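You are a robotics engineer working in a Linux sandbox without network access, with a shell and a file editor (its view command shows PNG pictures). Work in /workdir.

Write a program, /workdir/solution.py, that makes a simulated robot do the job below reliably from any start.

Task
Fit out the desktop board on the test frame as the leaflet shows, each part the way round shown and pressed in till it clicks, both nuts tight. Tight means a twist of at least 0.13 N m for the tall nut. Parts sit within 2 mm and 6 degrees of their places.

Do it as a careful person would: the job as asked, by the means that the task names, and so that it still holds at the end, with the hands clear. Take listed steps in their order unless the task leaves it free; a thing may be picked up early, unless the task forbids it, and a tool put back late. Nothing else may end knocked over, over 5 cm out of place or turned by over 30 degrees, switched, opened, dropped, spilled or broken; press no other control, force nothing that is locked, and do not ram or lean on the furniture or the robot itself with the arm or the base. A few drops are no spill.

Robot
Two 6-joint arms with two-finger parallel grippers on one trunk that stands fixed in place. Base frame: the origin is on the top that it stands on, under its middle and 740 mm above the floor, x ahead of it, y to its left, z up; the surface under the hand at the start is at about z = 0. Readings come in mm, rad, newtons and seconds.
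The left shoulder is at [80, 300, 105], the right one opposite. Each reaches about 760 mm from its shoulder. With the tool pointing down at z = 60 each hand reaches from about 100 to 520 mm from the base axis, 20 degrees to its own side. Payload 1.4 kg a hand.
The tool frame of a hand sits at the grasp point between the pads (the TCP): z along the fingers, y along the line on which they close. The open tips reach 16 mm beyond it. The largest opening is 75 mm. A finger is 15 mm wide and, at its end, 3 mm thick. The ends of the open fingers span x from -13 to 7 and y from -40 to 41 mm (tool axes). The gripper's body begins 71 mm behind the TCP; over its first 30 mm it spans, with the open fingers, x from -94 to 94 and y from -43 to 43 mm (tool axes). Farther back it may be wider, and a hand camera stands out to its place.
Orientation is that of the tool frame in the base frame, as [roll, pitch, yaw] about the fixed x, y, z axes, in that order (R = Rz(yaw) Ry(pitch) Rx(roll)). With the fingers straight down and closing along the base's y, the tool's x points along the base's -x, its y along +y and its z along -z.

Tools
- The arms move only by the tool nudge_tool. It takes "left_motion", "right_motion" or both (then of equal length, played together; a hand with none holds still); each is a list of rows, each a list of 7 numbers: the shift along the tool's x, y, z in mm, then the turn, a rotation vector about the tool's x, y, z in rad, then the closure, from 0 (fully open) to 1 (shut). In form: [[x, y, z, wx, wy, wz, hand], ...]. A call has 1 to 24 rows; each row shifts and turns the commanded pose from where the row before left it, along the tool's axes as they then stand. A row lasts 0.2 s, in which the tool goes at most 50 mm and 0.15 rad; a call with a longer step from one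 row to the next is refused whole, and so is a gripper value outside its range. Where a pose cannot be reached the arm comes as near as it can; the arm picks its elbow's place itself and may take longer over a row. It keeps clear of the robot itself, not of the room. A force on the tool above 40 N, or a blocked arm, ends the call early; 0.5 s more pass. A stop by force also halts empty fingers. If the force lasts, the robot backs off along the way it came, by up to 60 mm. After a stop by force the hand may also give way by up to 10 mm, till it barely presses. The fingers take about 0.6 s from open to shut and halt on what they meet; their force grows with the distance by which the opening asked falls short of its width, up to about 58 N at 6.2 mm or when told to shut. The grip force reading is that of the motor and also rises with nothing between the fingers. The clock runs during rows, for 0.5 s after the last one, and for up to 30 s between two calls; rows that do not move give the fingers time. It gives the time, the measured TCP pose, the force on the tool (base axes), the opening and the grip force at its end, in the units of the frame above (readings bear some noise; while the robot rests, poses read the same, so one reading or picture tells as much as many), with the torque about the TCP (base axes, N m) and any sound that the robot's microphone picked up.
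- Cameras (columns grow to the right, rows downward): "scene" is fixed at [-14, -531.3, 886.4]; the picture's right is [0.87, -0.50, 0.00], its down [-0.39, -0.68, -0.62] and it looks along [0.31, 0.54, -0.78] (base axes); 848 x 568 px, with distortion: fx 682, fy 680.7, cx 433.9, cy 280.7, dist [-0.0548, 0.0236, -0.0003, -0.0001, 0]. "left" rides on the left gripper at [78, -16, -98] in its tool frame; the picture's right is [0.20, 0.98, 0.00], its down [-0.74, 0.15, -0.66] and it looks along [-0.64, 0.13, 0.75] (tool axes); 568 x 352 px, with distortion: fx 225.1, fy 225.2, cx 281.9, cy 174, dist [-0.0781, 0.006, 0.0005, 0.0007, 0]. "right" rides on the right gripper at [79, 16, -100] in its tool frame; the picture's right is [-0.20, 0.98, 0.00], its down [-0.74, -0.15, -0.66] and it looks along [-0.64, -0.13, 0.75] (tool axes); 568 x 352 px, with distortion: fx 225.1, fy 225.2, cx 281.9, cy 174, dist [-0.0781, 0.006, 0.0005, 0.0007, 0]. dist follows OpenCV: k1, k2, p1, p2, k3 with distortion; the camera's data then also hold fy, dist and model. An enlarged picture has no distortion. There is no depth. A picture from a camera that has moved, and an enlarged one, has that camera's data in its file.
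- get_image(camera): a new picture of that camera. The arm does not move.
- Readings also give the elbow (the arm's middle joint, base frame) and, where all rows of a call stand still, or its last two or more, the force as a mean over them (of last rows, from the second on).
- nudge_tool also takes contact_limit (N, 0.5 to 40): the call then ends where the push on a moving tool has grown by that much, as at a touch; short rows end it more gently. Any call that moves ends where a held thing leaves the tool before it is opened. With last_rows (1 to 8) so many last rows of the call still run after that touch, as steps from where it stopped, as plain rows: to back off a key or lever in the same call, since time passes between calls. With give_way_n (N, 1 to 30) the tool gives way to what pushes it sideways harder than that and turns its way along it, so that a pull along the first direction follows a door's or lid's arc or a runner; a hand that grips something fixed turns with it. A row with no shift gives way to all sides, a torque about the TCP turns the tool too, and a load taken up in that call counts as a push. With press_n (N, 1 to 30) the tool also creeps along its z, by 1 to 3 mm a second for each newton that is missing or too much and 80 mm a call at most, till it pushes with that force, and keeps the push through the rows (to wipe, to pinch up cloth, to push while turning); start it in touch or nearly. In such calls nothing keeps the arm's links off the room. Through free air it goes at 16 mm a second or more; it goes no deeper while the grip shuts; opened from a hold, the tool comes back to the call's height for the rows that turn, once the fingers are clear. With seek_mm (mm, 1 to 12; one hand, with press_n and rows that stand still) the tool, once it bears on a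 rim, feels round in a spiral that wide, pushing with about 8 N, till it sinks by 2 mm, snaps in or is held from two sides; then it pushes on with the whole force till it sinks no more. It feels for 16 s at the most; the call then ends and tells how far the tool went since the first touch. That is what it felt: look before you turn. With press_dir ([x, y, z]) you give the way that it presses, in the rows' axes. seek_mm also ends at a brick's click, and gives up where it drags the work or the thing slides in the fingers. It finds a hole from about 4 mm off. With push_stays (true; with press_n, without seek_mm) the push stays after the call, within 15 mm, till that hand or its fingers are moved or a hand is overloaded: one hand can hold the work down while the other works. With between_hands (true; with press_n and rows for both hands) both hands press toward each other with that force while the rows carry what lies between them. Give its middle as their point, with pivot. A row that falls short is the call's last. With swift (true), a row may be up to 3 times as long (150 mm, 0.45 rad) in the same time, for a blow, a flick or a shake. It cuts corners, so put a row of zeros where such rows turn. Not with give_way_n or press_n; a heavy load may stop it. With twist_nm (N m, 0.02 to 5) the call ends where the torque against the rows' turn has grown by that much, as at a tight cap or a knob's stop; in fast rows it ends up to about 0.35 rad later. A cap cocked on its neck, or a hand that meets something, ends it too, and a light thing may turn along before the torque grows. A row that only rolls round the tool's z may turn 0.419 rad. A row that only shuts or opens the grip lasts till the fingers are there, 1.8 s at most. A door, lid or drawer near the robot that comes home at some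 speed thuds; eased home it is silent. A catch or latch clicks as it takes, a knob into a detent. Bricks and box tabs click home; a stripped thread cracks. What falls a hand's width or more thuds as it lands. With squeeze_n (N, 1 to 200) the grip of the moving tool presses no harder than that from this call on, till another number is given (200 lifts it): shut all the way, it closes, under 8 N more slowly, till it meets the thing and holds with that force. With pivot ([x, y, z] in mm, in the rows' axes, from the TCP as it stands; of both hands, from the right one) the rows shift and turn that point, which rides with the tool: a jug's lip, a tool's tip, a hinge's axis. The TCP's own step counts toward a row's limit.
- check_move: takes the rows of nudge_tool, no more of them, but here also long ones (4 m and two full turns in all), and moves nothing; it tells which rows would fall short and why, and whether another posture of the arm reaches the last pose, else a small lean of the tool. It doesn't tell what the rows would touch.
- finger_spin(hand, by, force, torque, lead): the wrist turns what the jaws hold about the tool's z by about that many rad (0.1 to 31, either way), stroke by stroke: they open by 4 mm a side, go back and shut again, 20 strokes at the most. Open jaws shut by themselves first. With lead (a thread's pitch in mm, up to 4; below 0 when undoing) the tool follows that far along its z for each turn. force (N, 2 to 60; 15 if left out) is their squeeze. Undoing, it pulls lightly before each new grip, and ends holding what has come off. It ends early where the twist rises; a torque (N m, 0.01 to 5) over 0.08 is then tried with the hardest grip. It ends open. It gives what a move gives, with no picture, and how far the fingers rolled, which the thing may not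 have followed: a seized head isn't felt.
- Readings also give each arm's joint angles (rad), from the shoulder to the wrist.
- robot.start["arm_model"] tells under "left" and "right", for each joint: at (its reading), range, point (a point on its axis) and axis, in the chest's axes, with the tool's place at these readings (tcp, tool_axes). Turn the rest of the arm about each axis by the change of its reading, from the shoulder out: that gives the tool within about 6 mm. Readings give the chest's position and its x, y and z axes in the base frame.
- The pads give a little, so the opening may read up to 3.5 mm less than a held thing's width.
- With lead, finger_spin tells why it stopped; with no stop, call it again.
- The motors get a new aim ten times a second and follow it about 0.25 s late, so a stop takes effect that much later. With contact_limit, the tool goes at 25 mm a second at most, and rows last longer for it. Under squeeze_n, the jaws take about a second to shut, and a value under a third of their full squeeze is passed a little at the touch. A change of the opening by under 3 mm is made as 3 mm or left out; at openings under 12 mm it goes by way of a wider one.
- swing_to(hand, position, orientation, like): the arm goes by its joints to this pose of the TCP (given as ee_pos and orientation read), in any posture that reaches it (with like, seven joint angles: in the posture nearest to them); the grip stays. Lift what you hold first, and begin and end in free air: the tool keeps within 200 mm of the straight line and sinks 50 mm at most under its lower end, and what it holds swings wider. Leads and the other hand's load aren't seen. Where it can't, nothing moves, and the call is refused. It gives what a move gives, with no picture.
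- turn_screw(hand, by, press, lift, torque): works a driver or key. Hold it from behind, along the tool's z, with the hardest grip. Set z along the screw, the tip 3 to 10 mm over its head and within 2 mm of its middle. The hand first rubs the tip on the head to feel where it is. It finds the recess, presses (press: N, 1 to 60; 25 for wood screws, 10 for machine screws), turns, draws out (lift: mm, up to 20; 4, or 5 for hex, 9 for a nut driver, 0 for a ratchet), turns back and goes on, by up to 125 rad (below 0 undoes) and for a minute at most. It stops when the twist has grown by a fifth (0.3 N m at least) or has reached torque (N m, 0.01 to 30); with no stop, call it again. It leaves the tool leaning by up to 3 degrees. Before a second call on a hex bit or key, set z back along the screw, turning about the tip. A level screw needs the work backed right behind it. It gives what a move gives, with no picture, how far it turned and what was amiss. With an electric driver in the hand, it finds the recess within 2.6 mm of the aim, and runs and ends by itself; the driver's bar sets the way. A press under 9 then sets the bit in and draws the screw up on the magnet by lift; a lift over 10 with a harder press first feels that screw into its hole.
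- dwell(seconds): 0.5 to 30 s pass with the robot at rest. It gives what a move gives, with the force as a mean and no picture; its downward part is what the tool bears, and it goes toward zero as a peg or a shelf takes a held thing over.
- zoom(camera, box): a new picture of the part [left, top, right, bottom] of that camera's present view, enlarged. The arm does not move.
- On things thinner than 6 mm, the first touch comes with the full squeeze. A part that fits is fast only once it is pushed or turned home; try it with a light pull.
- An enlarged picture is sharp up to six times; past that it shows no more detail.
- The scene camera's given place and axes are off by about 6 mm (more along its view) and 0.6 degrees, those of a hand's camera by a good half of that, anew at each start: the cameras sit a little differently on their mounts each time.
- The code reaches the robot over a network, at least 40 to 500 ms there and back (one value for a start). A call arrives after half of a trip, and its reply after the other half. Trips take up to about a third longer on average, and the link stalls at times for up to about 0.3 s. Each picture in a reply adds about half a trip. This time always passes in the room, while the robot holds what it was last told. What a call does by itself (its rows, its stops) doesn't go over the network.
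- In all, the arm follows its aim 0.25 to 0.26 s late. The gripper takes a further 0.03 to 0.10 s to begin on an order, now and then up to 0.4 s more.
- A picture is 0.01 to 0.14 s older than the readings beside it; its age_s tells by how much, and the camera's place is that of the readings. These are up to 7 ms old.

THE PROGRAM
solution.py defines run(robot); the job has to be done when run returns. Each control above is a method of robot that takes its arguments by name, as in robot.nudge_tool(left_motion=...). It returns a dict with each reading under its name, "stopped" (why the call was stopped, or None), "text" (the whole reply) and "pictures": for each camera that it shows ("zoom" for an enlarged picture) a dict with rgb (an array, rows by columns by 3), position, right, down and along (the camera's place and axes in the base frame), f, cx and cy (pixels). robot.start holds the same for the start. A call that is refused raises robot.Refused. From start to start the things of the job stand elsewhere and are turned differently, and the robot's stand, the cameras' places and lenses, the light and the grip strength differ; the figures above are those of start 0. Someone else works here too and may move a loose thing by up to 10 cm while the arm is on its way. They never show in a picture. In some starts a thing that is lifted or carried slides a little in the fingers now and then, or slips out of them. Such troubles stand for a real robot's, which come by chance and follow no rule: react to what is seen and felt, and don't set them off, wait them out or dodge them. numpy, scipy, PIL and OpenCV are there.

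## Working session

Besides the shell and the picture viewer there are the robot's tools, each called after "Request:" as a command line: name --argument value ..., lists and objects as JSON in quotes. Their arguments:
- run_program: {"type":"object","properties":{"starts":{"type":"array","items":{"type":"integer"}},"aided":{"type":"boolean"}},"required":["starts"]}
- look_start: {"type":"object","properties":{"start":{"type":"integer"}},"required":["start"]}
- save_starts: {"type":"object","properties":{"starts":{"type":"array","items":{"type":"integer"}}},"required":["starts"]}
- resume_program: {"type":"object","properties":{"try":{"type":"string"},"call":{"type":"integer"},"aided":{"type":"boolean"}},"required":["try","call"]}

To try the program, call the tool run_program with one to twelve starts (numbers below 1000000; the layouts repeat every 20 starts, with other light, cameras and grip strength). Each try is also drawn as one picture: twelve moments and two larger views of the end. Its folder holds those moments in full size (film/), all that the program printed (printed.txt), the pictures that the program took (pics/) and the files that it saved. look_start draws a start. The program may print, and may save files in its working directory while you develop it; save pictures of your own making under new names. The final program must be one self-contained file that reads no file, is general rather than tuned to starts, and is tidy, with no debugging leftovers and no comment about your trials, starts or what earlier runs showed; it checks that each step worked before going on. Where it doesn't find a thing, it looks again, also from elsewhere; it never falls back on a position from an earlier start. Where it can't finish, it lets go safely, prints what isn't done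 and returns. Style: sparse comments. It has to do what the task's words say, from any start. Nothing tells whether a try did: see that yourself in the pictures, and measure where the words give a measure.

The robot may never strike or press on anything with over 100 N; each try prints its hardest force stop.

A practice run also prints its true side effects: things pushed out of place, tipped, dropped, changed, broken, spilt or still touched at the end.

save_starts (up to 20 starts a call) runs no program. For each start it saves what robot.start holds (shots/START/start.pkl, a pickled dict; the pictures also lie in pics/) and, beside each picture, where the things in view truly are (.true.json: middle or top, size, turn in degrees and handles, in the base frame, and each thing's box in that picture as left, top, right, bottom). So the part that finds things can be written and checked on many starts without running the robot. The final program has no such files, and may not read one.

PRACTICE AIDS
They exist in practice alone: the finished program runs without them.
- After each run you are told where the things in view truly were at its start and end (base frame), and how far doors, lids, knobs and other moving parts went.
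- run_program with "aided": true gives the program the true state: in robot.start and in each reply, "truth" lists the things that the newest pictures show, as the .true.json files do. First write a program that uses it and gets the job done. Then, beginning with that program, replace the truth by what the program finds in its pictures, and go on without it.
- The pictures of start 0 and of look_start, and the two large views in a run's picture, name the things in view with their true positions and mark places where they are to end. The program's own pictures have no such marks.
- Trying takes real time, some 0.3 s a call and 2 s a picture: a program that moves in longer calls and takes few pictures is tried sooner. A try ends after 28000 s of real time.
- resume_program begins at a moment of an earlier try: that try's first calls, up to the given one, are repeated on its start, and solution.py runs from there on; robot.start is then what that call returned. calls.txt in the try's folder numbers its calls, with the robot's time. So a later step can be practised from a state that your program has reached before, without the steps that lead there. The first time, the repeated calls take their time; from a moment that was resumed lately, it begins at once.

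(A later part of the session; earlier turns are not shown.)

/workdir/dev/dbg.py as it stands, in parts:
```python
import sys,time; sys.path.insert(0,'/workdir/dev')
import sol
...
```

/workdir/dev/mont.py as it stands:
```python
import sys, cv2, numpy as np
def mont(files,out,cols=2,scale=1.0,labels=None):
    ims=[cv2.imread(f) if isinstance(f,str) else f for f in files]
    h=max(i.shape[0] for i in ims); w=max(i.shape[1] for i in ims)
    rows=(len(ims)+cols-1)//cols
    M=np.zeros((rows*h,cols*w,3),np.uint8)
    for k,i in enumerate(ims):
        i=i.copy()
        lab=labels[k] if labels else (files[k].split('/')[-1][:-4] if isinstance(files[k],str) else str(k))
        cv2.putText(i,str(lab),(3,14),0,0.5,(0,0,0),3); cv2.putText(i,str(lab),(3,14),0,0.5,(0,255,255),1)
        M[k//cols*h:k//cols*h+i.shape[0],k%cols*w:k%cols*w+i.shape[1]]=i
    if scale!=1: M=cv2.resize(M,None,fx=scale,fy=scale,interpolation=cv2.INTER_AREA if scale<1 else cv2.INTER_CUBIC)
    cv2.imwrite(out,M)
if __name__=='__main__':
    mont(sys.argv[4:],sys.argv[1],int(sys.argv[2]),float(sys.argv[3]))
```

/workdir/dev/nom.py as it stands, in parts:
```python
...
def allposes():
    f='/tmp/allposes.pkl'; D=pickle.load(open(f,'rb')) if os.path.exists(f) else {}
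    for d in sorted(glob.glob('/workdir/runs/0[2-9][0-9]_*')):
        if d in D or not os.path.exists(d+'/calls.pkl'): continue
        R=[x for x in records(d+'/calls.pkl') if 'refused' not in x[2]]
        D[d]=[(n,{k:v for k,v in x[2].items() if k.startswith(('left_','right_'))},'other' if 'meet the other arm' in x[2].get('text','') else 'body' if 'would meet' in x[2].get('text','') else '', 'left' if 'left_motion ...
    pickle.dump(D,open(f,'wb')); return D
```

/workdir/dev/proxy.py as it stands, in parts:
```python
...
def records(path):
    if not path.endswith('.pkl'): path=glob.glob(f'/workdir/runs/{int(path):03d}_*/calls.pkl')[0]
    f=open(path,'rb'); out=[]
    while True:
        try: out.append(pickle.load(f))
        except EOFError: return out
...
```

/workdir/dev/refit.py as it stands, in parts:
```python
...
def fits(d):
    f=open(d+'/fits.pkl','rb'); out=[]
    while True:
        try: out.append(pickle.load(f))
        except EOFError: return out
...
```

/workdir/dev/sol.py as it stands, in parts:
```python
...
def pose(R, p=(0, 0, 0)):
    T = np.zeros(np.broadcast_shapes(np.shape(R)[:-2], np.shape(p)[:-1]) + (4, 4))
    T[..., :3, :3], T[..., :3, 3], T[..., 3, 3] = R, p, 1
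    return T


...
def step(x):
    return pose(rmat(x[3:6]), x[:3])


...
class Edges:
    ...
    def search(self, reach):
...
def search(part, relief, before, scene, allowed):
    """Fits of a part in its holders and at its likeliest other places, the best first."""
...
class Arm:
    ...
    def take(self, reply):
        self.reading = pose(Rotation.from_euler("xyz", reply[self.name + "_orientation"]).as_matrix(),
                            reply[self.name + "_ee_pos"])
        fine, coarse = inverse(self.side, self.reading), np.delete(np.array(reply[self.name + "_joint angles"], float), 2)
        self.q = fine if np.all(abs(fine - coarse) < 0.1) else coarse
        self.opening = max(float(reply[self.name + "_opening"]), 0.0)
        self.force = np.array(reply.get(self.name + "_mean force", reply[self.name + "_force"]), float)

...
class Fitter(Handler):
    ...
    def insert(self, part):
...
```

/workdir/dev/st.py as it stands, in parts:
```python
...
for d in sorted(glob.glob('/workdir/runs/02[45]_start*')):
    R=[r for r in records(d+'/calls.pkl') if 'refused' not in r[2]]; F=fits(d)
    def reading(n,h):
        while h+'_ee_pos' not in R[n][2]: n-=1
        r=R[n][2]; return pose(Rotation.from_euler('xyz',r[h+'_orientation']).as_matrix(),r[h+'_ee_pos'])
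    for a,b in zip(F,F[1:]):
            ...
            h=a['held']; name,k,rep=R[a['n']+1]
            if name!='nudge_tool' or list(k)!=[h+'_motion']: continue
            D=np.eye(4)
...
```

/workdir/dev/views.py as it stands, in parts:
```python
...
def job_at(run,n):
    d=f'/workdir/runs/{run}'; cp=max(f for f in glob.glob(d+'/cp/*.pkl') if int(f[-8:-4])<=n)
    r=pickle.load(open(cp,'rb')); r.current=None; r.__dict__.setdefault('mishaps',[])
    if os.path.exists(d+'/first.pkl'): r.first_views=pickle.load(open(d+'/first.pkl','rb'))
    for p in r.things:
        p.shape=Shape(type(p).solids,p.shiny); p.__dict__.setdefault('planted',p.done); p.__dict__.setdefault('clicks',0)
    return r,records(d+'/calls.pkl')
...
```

```bash
cd /workdir; cat > /tmp/u7.py <<'E'
import sys; sys.path.insert(0,'/workdir/dev')
from dbg import *
run,n=sys.argv[1],int(sys.argv[2])
d=glob.glob(f'/workdir/runs/{run}')[0]; R=[r for r in records(d+'/calls.pkl') if 'refused' not in r[2]]
for m in range(n-int(sys.argv[3]),n+1):
    name,k,rep=R[m]
    if name!='nudge_tool': continue
    h='left' if 'left_motion' in k else 'right'; j=m-1
    while h+'_ee_pos' not in R[j][2]: j-=1
    r=R[j][2]; T=pose(Rotation.from_euler('xyz',r[h+'_orientation']).as_matrix(),r[h+'_ee_pos']); P=[T[:3,3]]
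    for row in k[h+'_motion']: T=T@step(np.array(row[:6])); P.append(T[:3,3])
    print(m,h,len(k[h+'_motion']),'t',rep['t'],' '.join(str(p.round().astype(int)).replace('[ ','[') for p in P[::2]),'->',rep[h+'_ee_pos'],rep[h+'_opening'],rep.get('heard'),rep['stopped'])
print(R[n][2]['text'][:600])
E
python3 /tmp/u7.py 025_start32 978 4; python3 /tmp/u7.py 025_start37 1522 3;  python3 /tmp/u7.py 025_start37 1325 3; python3 /tmp/u7.py 025_start35 1209 3; ls runs/025_start32/pics | sed -n '1p;$p'
```

```text
974 right 1 t 1479.1 [412 -302   63] -> [411.5, -300.9, 63.1] 6.9 None None
975 right 6 t 1481.0 [412 -301   63] [411 -301   73] [411 -301   83] [411 -301   93] -> [412.3, -301.6, 92.1] 6.9 None None
977 right 10 t 1483.9 [412 -302   92] [441 -233  140] [446 -157  183] [427 -74 179] [391   5 162] [386  45 119] -> [422.0, -58.4, 178.5] 0.0 thud stopped in row 7 (right hand): the held thing left the tool; the commanded pose is now the measured one
978 right 4 t 1485.3 [422 -58 178] [439 -116  188] [447 -195  162] -> [446.6, -196.1, 160.6] 0.0 None None
t: 1485.3
left_ee_pos: [332.1, 432.5, 252.4]
left_orientation: [3.137, 0.393, -2.679]
left_force: [0.9, -0.9, -0.1]
left_ft_torque: [0.03, 0.01, 0.01]
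left_opening: 27.4
left_gripper_force: 0.0
left_joint angles: [-0.449, 0.042, 0.0, 1.264, 1.445, 1.581, 0.012]
left_elbow: [87.8, 313.0, 368.9]
right_ee_pos: [446.6, -196.1, 160.6]
right_orientation: [3.058, 0.489, 3.107]
right_force: [3.4, 2.1, 2.5]
right_ft_torque: [-0.01, 0.04, -0.08]
right_opening: 0.0
right_gripper_force: 35.7
right_joint angles: [0.257, 0.204, 0.0, 1.489, 0.955, 1.625, 0.257]
right_elbow: [131.0, -281.2, 364.1]
right joint
1520 right 13 t 2944.0 [202 -82 221] [240 -100  229] [278 -130  236] [313 -172  241] [342 -230  246] [356 -306  251] [348 -392  253] -> [335.5, -432.2, 251.8] 17.1 None None
1521 left 24 t 2948.6 [369 -36  97] [383  -9 121] [392  19 144] [396  47 165] [397  73 186] [395  97 205] [392 118 222] [386 138 239] [381 155 256] [375 170 272] [370 184 288] [365 197 304] [361 211 321] -> [382.4, 144.5, 249.9] 0.0 thud, thud stopped in row 16 (left hand): the held thing left the tool; the commanded pose is now the measured one
1522 left 4 t 2950.2 [382 144 250] [386 138 239] [392 118 222] -> [391.6, 117.5, 223.4] 0.0 None None
t: 2950.2
left_ee_pos: [391.6, 117.5, 223.4]
left_orientation: [2.826, 0.187, 1.85]
left_force: [-4.9, 3.1, -4.9]
left_ft_torque: [-0.03, -0.05, 0.06]
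left_opening: 0.0
left_gripper_force: 35.7
left_joint angles: [0.634, 0.3, 0.0, 1.107, 1.396, 1.71, -0.651]
left_elbow: [139.1, 241.9, 357.0]
right_ee_pos: [335.4, -432.7, 251.9]
right_orientation: [3.131, 0.391, 2.677]
right_force: [-0.5, 0.2, 0.2]
right_ft_torque: [0.01, -0.01, -0.01]
right_opening: 17.1
right_gripper_force: 0.0
right_joint angles: [-0.454, 0.054, 0.0, 1.251, 1.445, 1.564, 0.009]
right_elbow: [91.0, -315.0, 369.0]
left joints 
1322 right 6 t 2614.5 [346 -423   26] [347 -423   36] [347 -423   46] [347 -423   56] -> [347.3, -423.3, 52.9] 44.8 None None
1324 right 13 t 2617.5 [347 -423   53] [381 -374   93] [398 -318  139] [395 -259  187] [377 -206  214] [345 -162  237] [302 -130  257] -> [397.1, -299.7, 155.9] 0.0 None stopped in row 5 (right hand): the held thing left the tool; the commanded pose is now the measured one
1325 right 4 t 2619.1 [397 -300  156] [391 -347  115] [366 -400   72] -> [365.4, -400.2, 72.7] 0.0 None None
t: 2619.1
left_ee_pos: [337.5, 430.7, 253.9]
left_orientation: [3.138, 0.394, -2.704]
left_force: [-0.1, 0.6, -0.3]
left_ft_torque: [0.01, 0.0, -0.04]
left_opening: 22.8
left_gripper_force: 0.0
left_joint angles: [-0.438, 0.058, 0.0, 1.237, 1.45, 1.576, 0.0]
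left_elbow: [92.0, 314.9, 369.1]
right_ee_pos: [365.4, -400.2, 72.7]
right_orientation: [3.004, 0.08, 1.558]
right_force: [-5.5, 2.7, -1.4]
right_ft_torque: [0.0, -0.05, 0.04]
right_opening: 0.0
right_gripper_force: 36.3
right_joint angles: [-0.433, 0.124, 0.0, 1.902, 0.956, 1.588, 1.143]
right_elbow: [107.9, -322.0, 366.9]
right joints al
1206 right 6 t 1899.3 [192 -288   25] [192 -289   35] [192 -289   45] [192 -289   55] -> [191.6, -288.5, 53.7] 42.3 None None
1208 right 10 t 1901.9 [192 -288   54] [236 -248   89] [267 -194  131] [284 -130  144] [281 -63 131] [254  -1 123] -> [260.5, -205.8, 120.1] 0.0 None stopped in row 4 (right hand): the held thing left the tool; the commanded pose is now the measured one
1209 right 3 t 1903.2 [260 -206  120] [236 -248   89] -> [217.1, -269.7, 71.5] 0.0 None None
t: 1903.2
left_ee_pos: [336.8, 428.8, 257.4]
left_orientation: [3.133, 0.391, -2.691]
left_force: [1.0, 0.1, 0.6]
left_ft_torque: [0.03, 0.02, 0.01]
left_opening: 28.3
left_gripper_force: 0.0
left_joint angles: [-0.428, 0.065, 0.0, 1.215, 1.471, 1.588, 0.021]
left_elbow: [93.9, 315.1, 368.2]
right_ee_pos: [217.1, -269.7, 71.5]
right_orientation: [3.051, 0.309, 2.341]
right_force: [2.0, 1.1, 0.5]
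right_ft_torque: [0.03, -0.04, -0.02]
right_opening: 0.0
right_gripper_force: 45.5
right_joint angles: [0.182, -0.593, 0.0, 2.443, 1.042, 1.773, 0.944]
right_elbow: [-65.9, -323.0, 323.9]
right joints 
000_left.json
999_zoom.png
```

```bash
cd /workdir; ls runs/025_start32/film | head -20; python3 dev/mont.py /tmp/a.png 2 1 runs/025_start32/pics/$(ls runs/025_start32/pics | grep -E "^99[0-9]_zoom.png" | sed -n 2p) runs/025_start32/pics/$(ls runs/025_start32/pics | grep -E "^99[0-9]_zoom.png" | sed -n 1p) runs/025_start32/film/$(ls runs/025_start32/film | tail -1) runs/025_start32/film/$(ls runs/025_start32/film | tail -2 | head -1)
```

```text
00_0s.png
01_61s.png
02_130s.png
03_209s.png
04_293s.png
05_463s.png
06_643s.png
07_930s.png
08_1089s.png
09_1344s.png
10_1573s.png
11_1863s.png
```

View /tmp/a.png

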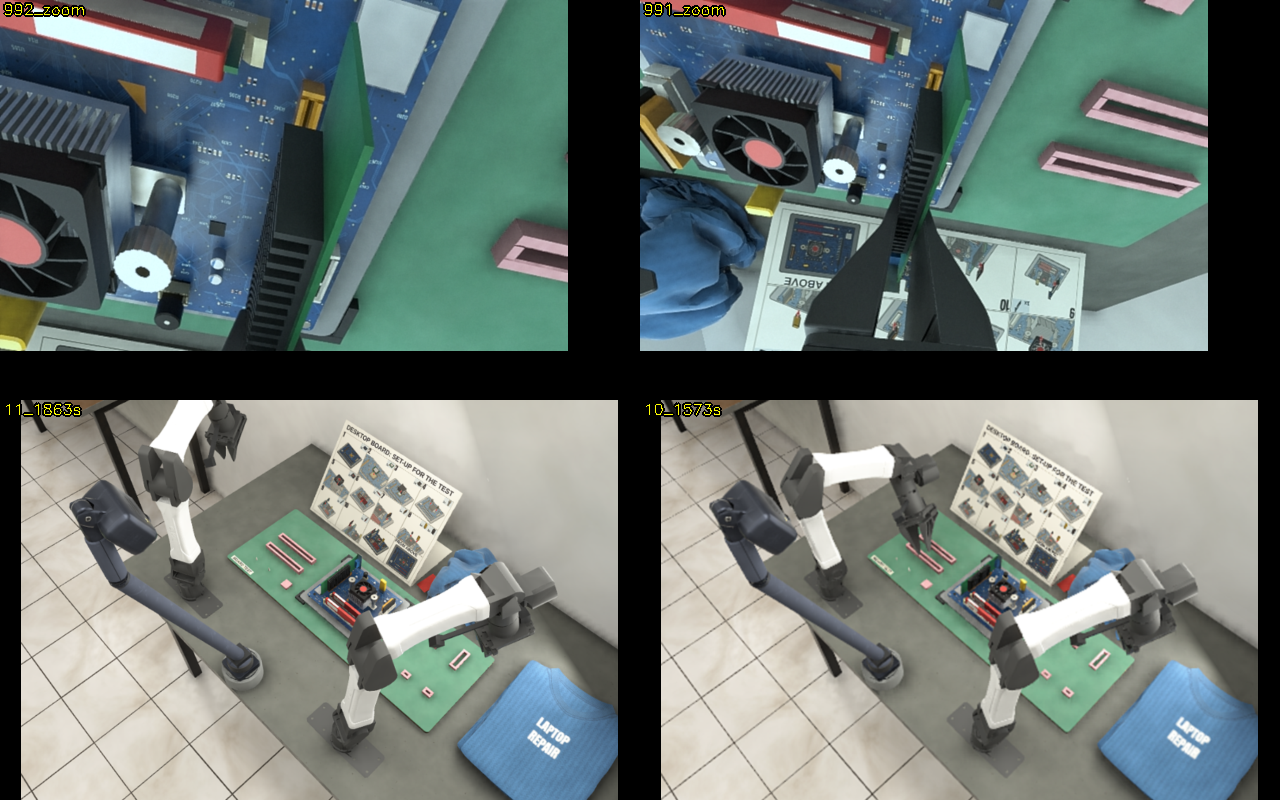

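```bash
cd /workdir; cat > /tmp/u8.py <<'E'
import sys,collections; sys.path.insert(0,'/workdir/dev')
from refit import *
D=collections.defaultdict(list)
for d in sorted(glob.glob('/workdir/runs/02[45]_start*')):
    last=None
    for r in fits(d):
        if not r['held'] : last=None; continue
        V=[v for v in r['views'] if v['stand']==r['held']]
        if not V: continue
        v=V[0]; G=inv(r['T'])@v['C']@v['own'][1]; y=G[:3,1]; op=v['own'][0]
        n=len(r['views'])
        if n==4 and last==4: continue
        last=n
        p=app(G,[-1,0,10])
        if r['part'] in('Nut','Beeper'): key=(r['part'],'r',round(op/3)*3); row=[p[:2]@y[:2],np.degrees(y[2]),0]
        else:
            k=np.argmax(abs(y)); key=(r['part'],'xyz'[k],round(op/3)*3); s=np.sign(y[k])
            n0=np.eye(3)[k]*s; loc=G[:3,:3].T@n0
            row=[p[k],np.degrees(loc[2]),np.degrees(loc[0])]
        D[key+(n,)].append(row+[r['e']])
for k in sorted(D):
    A=np.array(D[k])
    if len(A)>=8:
        m=np.median(A,0); print(*k,len(A),'med',m,'mad',(1.48*np.median(abs(A-m),0))[:3],'p90',np.percentile(abs(A-m),90,0)[:3])
E
python3 /tmp/u8.py
```

```text
Beeper r 3 1 14 med [-0.14  0.16  0.    0.71] mad [0.15 1.29 0.  ] p90 [1.04 2.9  0.  ]
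Beeper r 3 2 27 med [-0.25  0.19  0.    0.71] mad [0.22 1.25 0.  ] p90 [1.22 2.9  0.  ]
Beeper r 9 1 8 med [-0.25  0.2   0.    0.79] mad [0.4 0.3 0. ] p90 [0.6  0.53 0.  ]
Beeper r 9 2 16 med [-0.24  0.33  0.    0.76] mad [0.44 0.58 0.  ] p90 [0.79 0.75 0.  ]
Beeper r 12 1 63 med [-0.21  0.14  0.    0.75] mad [0.22 0.45 0.  ] p90 [0.48 0.91 0.  ]
Beeper r 12 2 29 med [-0.19  0.1   0.    0.75] mad [0.37 0.31 0.  ] p90 [0.92 0.84 0.  ]
Beeper r 12 4 23 med [-0.17  0.14  0.    0.82] mad [0.27 0.35 0.  ] p90 [0.42 0.48 0.  ]
Boot x 9 1 55 med [-0.   -0.04  0.51  0.68] mad [0.25 0.38 0.38] p90 [0.56 0.52 1.23]
Boot x 9 2 24 med [-0.12 -0.1   0.04  0.68] mad [0.13 0.22 1.03] p90 [0.81 0.61 1.51]
Boot x 9 4 20 med [ 0.15 -0.02  0.49  0.77] mad [0.23 0.15 0.46] p90 [0.48 0.37 0.81]
Cooler x 54 1 38 med [ 0.02 -0.02  0.    0.83] mad [0.28 0.17 0.22] p90 [0.38 0.27 0.32]
Cooler x 54 4 19 med [-0.12 -0.06 -0.01  0.81] mad [0.25 0.18 0.27] p90 [0.31 0.21 0.37]
Fan x 48 1 36 med [-0.25 -0.03 -0.02  0.78] mad [0.14 0.23 0.14] p90 [0.32 0.29 0.25]
Fan x 48 4 23 med [-0.26 -0.08  0.04  0.8 ] mad [0.18 0.18 0.15] p90 [0.29 0.35 0.22]
Fan y 48 1 13 med [-0.1  -0.02  0.11  0.8 ] mad [0.31 0.16 0.13] p90 [0.27 0.23 0.22]
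Graphics y 12 1 72 med [-5.33 -0.13 -0.04  0.65] mad [0.29 0.39 0.28] p90 [1.31 4.08 2.69]
Graphics y 12 2 16 med [-4.34 -0.34 -0.06  0.63] mad [0.69 1.49 1.08] p90 [2.26 6.61 4.32]
Graphics y 12 4 27 med [-5.33 -0.06 -0.03  0.72] mad [0.15 0.29 0.19] p90 [0.66 3.98 1.49]
Graphics z 42 1 14 med [35.29 -0.16  0.04  0.84] mad [0.18 0.58 0.49] p90 [0.34 0.6  0.64]
Graphics z 42 2 24 med [35.3  -0.01  0.17  0.74] mad [0.19 0.33 0.51] p90 [0.38 0.55 0.64]
Graphics z 60 1 8 med [29.92 -0.12  0.27  0.84] mad [0.09 0.53 0.31] p90 [0.19 1.27 0.79]
Graphics z 60 2 14 med [29.93 -0.16  0.25  0.79] mad [0.14 0.19 0.28] p90 [0.18 1.61 0.86]
Memory x 6 1 84 med [0.13 0.98 0.11 0.76] mad [0.28 0.81 0.22] p90 [0.45 2.14 0.46]
Memory x 6 4 41 med [-0.11  0.29  0.07  0.79] mad [0.18 0.23 0.1 ] p90 [0.28 0.36 0.18]
Nut r 9 1 45 med [-0.13 -0.02  0.    0.89] mad [0.24 0.23 0.  ] p90 [0.39 0.51 0.  ]
Nut r 9 2 78 med [-0.17 -0.    0.    0.87] mad [0.32 0.17 0.  ] p90 [0.38 0.43 0.  ]
Nut r 15 1 89 med [-0.27  0.01  0.    0.87] mad [0.12 0.13 0.  ] p90 [0.21 0.22 0.  ]
Nut r 15 2 21 med [-0.31  0.11  0.    0.9 ] mad [0.04 0.08 0.  ] p90 [0.27 0.4  0.  ]
Nut r 15 4 37 med [-0.16  0.01  0.    0.9 ] mad [0.16 0.11 0.  ] p90 [0.25 0.2  0.  ]
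Power x 45 1 19 med [ 0.08  0.36 -0.08  0.91] mad [0.18 0.18 0.2 ] p90 [0.3  0.65 0.59]
Power x 45 2 24 med [ 0.03  0.33 -0.12  0.79] mad [0.2  0.36 0.43] p90 [0.36 0.68 0.81]
Power x 51 1 20 med [-0.18  0.06 -0.1   0.81] mad [0.3  0.53 0.27] p90 [0.51 0.81 0.57]
Power x 51 2 30 med [-0.04  0.46 -0.19  0.73] mad [0.33 0.64 0.48] p90 [0.41 0.84 0.48]
Power y 9 1 38 med [-0.17  0.3   0.21  0.71] mad [0.14 0.49 0.17] p90 [0.31 0.66 0.35]
Power y 9 4 18 med [-0.13  0.47  0.12  0.73] mad [0.2  0.55 0.32] p90 [0.57 2.11 0.39]
Processor x 36 1 19 med [ 0.17  0.03 -0.14  0.89] mad [0.27 0.21 0.18] p90 [0.31 0.44 0.4 ]
Processor x 36 2 22 med [ 0.14 -0.   -0.04  0.86] mad [0.09 0.22 0.18] p90 [0.25 0.29 0.2 ]
Processor y 36 1 44 med [-0.15  0.09  0.24  0.84] mad [0.15 0.38 0.26] p90 [0.38 0.49 0.28]
Processor y 36 2 22 med [-0.17  0.33  0.08  0.85] mad [0.21 0.3  0.19] p90 [0.37 0.39 0.25]
Processor y 36 4 15 med [-0.16  0.64  0.06  0.81] mad [0.09 0.55 0.18] p90 [0.21 0.7  0.26]
Tester y 6 1 39 med [-3.39 -0.12  0.06  0.75] mad [0.16 0.17 0.22] p90 [0.2  0.33 0.49]
Tester y 6 4 18 med [-3.36 -0.16  0.3   0.78] mad [0.2  0.15 0.22] p90 [0.24 0.17 0.54]
```

```bash
cd /workdir; python3 dev/lg.py 025_start35 935 965 | cut -c1-200; python3 dev/lg.py 025_start35 1120 1260 | cut -c1-200; cat > /tmp/u9.py <<'E'
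import sys,re; sys.path.insert(0,'/workdir/dev')
from dbg import *
for d in sorted(glob.glob(f'/workdir/runs/{sys.argv[1]}*')):
    R=[r for r in records(d+'/calls.pkl') if 'refused' not in r[2]]
    for n,(name,k,rep) in enumerate(R):
        t=rep.get('text','')
        for l in t.split('\n'):
            if re.search('short by|leant|out of reach|backed off|gave way',l) : print(d[-7:],n,l[:330])
E
python3 /tmp/u9.py 025
```

```text
936 e0.71 a0.77 c0.72 seat(2.6 -2.9 10.8 -0.5 0.0 0.0)
941 e0.72 a0.77 c0.69 seat(-0.2 -2.4 12.1 -0.0 -0.2 -0.3)
946 e0.73 a0.78 c0.71 seat(-0.2 -1.2 11.1 -0.0 0.3 -0.2)
951 e0.72 a0.78 c0.72 seat(-0.7 0.4 13.1 0.4 0.0 0.3)
952 r 10 P6} tip (70.3 -38.2 36.8) F (6 4 5) open 17.1 G56  
956 e0.74 a0.78 c0.71 seat(0.2 -0.0 5.4 0.2 -0.7 0.4)
957 r 8 P14} tip (70.7 -38.7 31.6) F (3 2 12) open 17.1 G56  {'heard': 'snap'}
958 r 6 P1} tip (70.8 -38.4 32.2) F (-5 -4 4) open 17.1 G57  
958 -- let_go boot stick | r jaws 33.9
964 e0.66 a0.75 c0.73 seat(-0.3 -0.1 -0.5 0.5 0.3 0.1)
964 ## ok boot stick 0.3 -0.4 0.6 k1
964 ## > beeper

1123 e0.20 a0.68 c0.22 seat(-0.0 -1.0 1.8 4.1 -3.4 -0.1)
1123 ## beeper: the beeper is not seen at its socket
1123 -- withdraw  | -- stands beeper
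1131 e0.18 a0.66 c0.32 seat(-1.2 -0.2 5.3 1.8 -9.0 -0.0)
1135 e0.27 a0.66 c0.31 seat(-1.7 -0.9 7.5 2.7 -9.2 -0.0)
1140 inspect beeper e0.23 c0.33 t0.16 at (71.1 34.5 3.1) z (-0.22 -0.07 0.97)
1140 -- look_near beeper | spot beep(64 41 1)+3
1153 inspect beeper e0.79 c0.54 t0.79 at (65.2 40.2 -0.2) z (-0.01 0.00 1.00)
1153 plan beeper 0.3 ['l tip(0 0 13) z(0.0 0.0 -1.0) w12']
1153 -- grasp beeper | l jaws 27.7
1156 e0.67 a0.87 c0.67 seat(-2.5 14.9 -2.6 -0.9 -0.1 177.5)
1158 e0.66 a0.88 c0.63 seat(-2.5 14.9 -2.5 -0.8 -0.4 177.5)
1160 l jaws 11.5 G59
1162 e0.72 a0.00 c0.63 seat(-3.2 12.9 24.3 -0.4 3.1 178.3)
1162 plan beeper -0.3 ['l tip(-1 -1 16) z(-0.0 -0.0 -1.0) w12']
1162 -- hover beeper
1164 e0.74 a0.00 c0.61 seat(0.2 1.4 31.9 0.0 0.4 0.1)
1169 e0.77 a0.83 c0.63 seat(0.9 -0.1 33.4 2.7 -0.7 0.0)
1174 e0.74 a0.81 c0.60 seat(-1.8 0.2 9.0 -1.0 0.8 0.2)
1179 e0.72 a0.82 c0.61 seat(0.3 0.2 11.1 -0.8 0.5 0.6)
1180 l 9 P6} tip (69.0 25.4 16.1) F (4 -2 5) open 11.5 G59  
1184 e0.81 a0.80 c0.61 seat(-0.3 -1.5 1.7 -3.4 1.5 0.8)
1185 l 8 P14} tip (68.9 26.0 14.4) F (3 -0 14) open 11.5 G58  {'heard': 'snap'}
1186 l 6 P1} tip (69.1 26.0 15.8) F (-5 5 4) open 11.5 G59  
1186 -- let_go beeper | l jaws 28.3
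1192 e0.65 a0.81 c0.65 seat(-0.0 0.1 0.1 0.4 -0.2 0.0)
1192 ## ok beeper 0.1 0.2 0.4 k1 | ## > graphics card
1197 inspect graphics card e0.81 c0.63 t0.81 at (-170.8 -333.7 -22.0) z (0.74 0.67 0.02)
1197 plan graphics card 3.5 ['r tip(-27 -3 35) z(0.3 1.0 0.0) w42.7', 'l tip(0 -5 41) z(0.0 0.0 -1.0) w11.5']
1197 -- grasp graphics card | r jaws 58.5 | e0.77 a0.89 c0.6 | e0.76 a0.89 c0.6 | r jaws 45.9 G12 | r jaws 42.3 G58 | e0.80 c0.6
1207 plan graphics card 2.1 ['r tip(-26 -4 35) z(0.2 1.0 -0.0) w42.7', 'l tip(0 -5 41) z(0.0 0.0 -1.0) w11.5']
1207 -- hand_over graphics card
1209 ## graphics card: the graphics card has slipped out of the fingers
1209 -- withdraw  | r jaws 10.1 | -- look_near graphics card | spot grap(-126 -296 -17)+3
1223 inspect graphics card e0.82 c0.67 t0.82 at (-126.3 -296.7 -18.5) z (0.53 0.85 0.07)
1223 plan graphics card 2.7 ['r tip(-27 -3 35) z(0.3 1.0 0.0) w42.7', 'l tip(2 -5 41) z(0.3 0.0 -1.0) w11.5']
1223 -- grasp graphics card | r jaws 59.1 | e0.81 a0.80 c0.7
1228 ## graphics card: an arm cannot go on
1228 -- withdraw 
1233 inspect graphics card e0.78 c0.68 t0.78 at (-126.5 -297.3 -17.7) z (0.53 0.85 0.06)
1233 plan graphics card 4.2 ['r tip(-27 -3 35) z(0.3 1.0 0.0) w42.7', 'l tip(2 -5 41) z(0.3 0.0 -1.0) w11.5']
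1233 -- grasp graphics card | r jaws 59.1 | e0.80 a0.81 c0.6
1237 ## graphics card: an arm cannot go on
1237 -- withdraw 
1242 inspect graphics card e0.83 c0.69 t0.83 at (-126.1 -297.2 -18.0) z (0.53 0.85 0.06)
1242 plan graphics card 4.6 ['r tip(-26 -3 35) z(0.5 0.9 0.0) w42.7', 'l tip(0 -5 41) z(0.0 0.0 -1.0) w11.5']
1242 -- grasp graphics card | r jaws 59.1 | e0.69 a0.90 c0.4 | e0.70 a0.84 c0.4 | r jaws 45.6 G11 | r jaws 42.3 G59 | e0.65 c0.4
1252 plan graphics card 2.0 ['r tip(-24 -4 35) z(0.5 0.9 -0.0) w42.7', 'l tip(0 -5 41) z(0.0 0.0 -1.0) w11.5']
1252 -- hand_over graphics card | l jaws 23.5 | e0.74 c0.4 | e0.73 c0.4
start24 917 right hand out of reach, approached as far as the arm can: row 4 (row 4: the arm would meet the robot's body; short by 3.0 mm and 0.0 rad)
start34 898 right hand out of reach, approached as far as the arm can: row 3 (row 3: the arm would meet the robot's body; short by 3.0 mm and 0.0 rad)
start35 1228 right hand out of reach, approached as far as the arm can: row 4 (row 4: the arm would meet the robot's body; short by 4.0 mm and 0.0 rad)
start35 1229 right hand out of reach, approached as far as the arm can: row 3 (row 3: the arm would meet the robot's body; short by 5.0 mm and 0.0 rad)
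start35 1237 right hand out of reach, approached as far as the arm can: row 4 (row 4: the arm would meet the robot's body; short by 5.0 mm and 0.0 rad)
start35 1238 right hand out of reach, approached as far as the arm can: row 2 (row 2: the arm would meet the robot's body; short by 5.0 mm and 0.0 rad)
```

```bash
cd /workdir; wc -l src/*.py dev/*.py
```

```text
   249 src/a_geom.py
   126 src/b_models.py
   180 src/c_parts.py
   239 src/d_vision.py
   232 src/e_find.py
   192 src/f_arm.py
   288 src/g_rig.py
    95 src/h_survey.py
   170 src/i_plan.py
   170 src/j_handle.py
   199 src/k_fit.py
   237 src/l_job.py
    18 dev/armpic.py
    36 dev/at.py
   128 dev/base.py
    11 dev/br.py
     6 dev/build.py
    18 dev/c1.py
    92 dev/cad.py
    67 dev/cad2.py
    25 dev/cal0.py
    21 dev/col.py
    31 dev/dbg.py
    32 dev/det.py
    17 dev/det2.py
    21 dev/det3.py
     2 dev/ed.py
    62 dev/exp1.py
    27 dev/exp2.py
    23 dev/exp3.py
    49 dev/exp4.py
    31 dev/exp5.py
    21 dev/exp6.py
    31 dev/exp7.py
    22 dev/fake.py
    24 dev/fit8.py
    14 dev/fit_board.py
    38 dev/fit_board2.py
    16 dev/fit_finger.py
    32 dev/fit_parts.py
    50 dev/full.py
    11 dev/fv.py
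    10 dev/fv2.py
     9 dev/gf.py
    19 dev/gk.py
    37 dev/gk2.py
    22 dev/grip0.py
    20 dev/guard.py
    60 dev/hooks.py
    23 dev/k0.py
    34 dev/k1.py
    20 dev/lg.py
    15 dev/lint.py
    10 dev/mk_survey.py
    15 dev/mont.py
    12 dev/nom.py
    18 dev/o1.py
    11 dev/oor.py
    21 dev/oor2.py
    13 dev/ortho.py
    21 dev/pl.py
    11 dev/pl2.py
    13 dev/pl3.py
    19 dev/pl4.py
    45 dev/proxy.py
     9 dev/r1.py
     6 dev/r2.py
    18 dev/rect.py
    56 dev/refit.py
     8 dev/rp1.py
     2 dev/rp2.py
    41 dev/sfm.py
    43 dev/sfm2.py
     6 dev/show.py
  2377 dev/sol.py
  1706 dev/sol_011.py
  2229 dev/sol_022.py
  2283 dev/sol_024.py
  2377 dev/sol_025.py
  1304 dev/sol_old.py
    22 dev/st.py
    19 dev/trk.py
    12 dev/trk2.py
    36 dev/views.py
 16385 total
```

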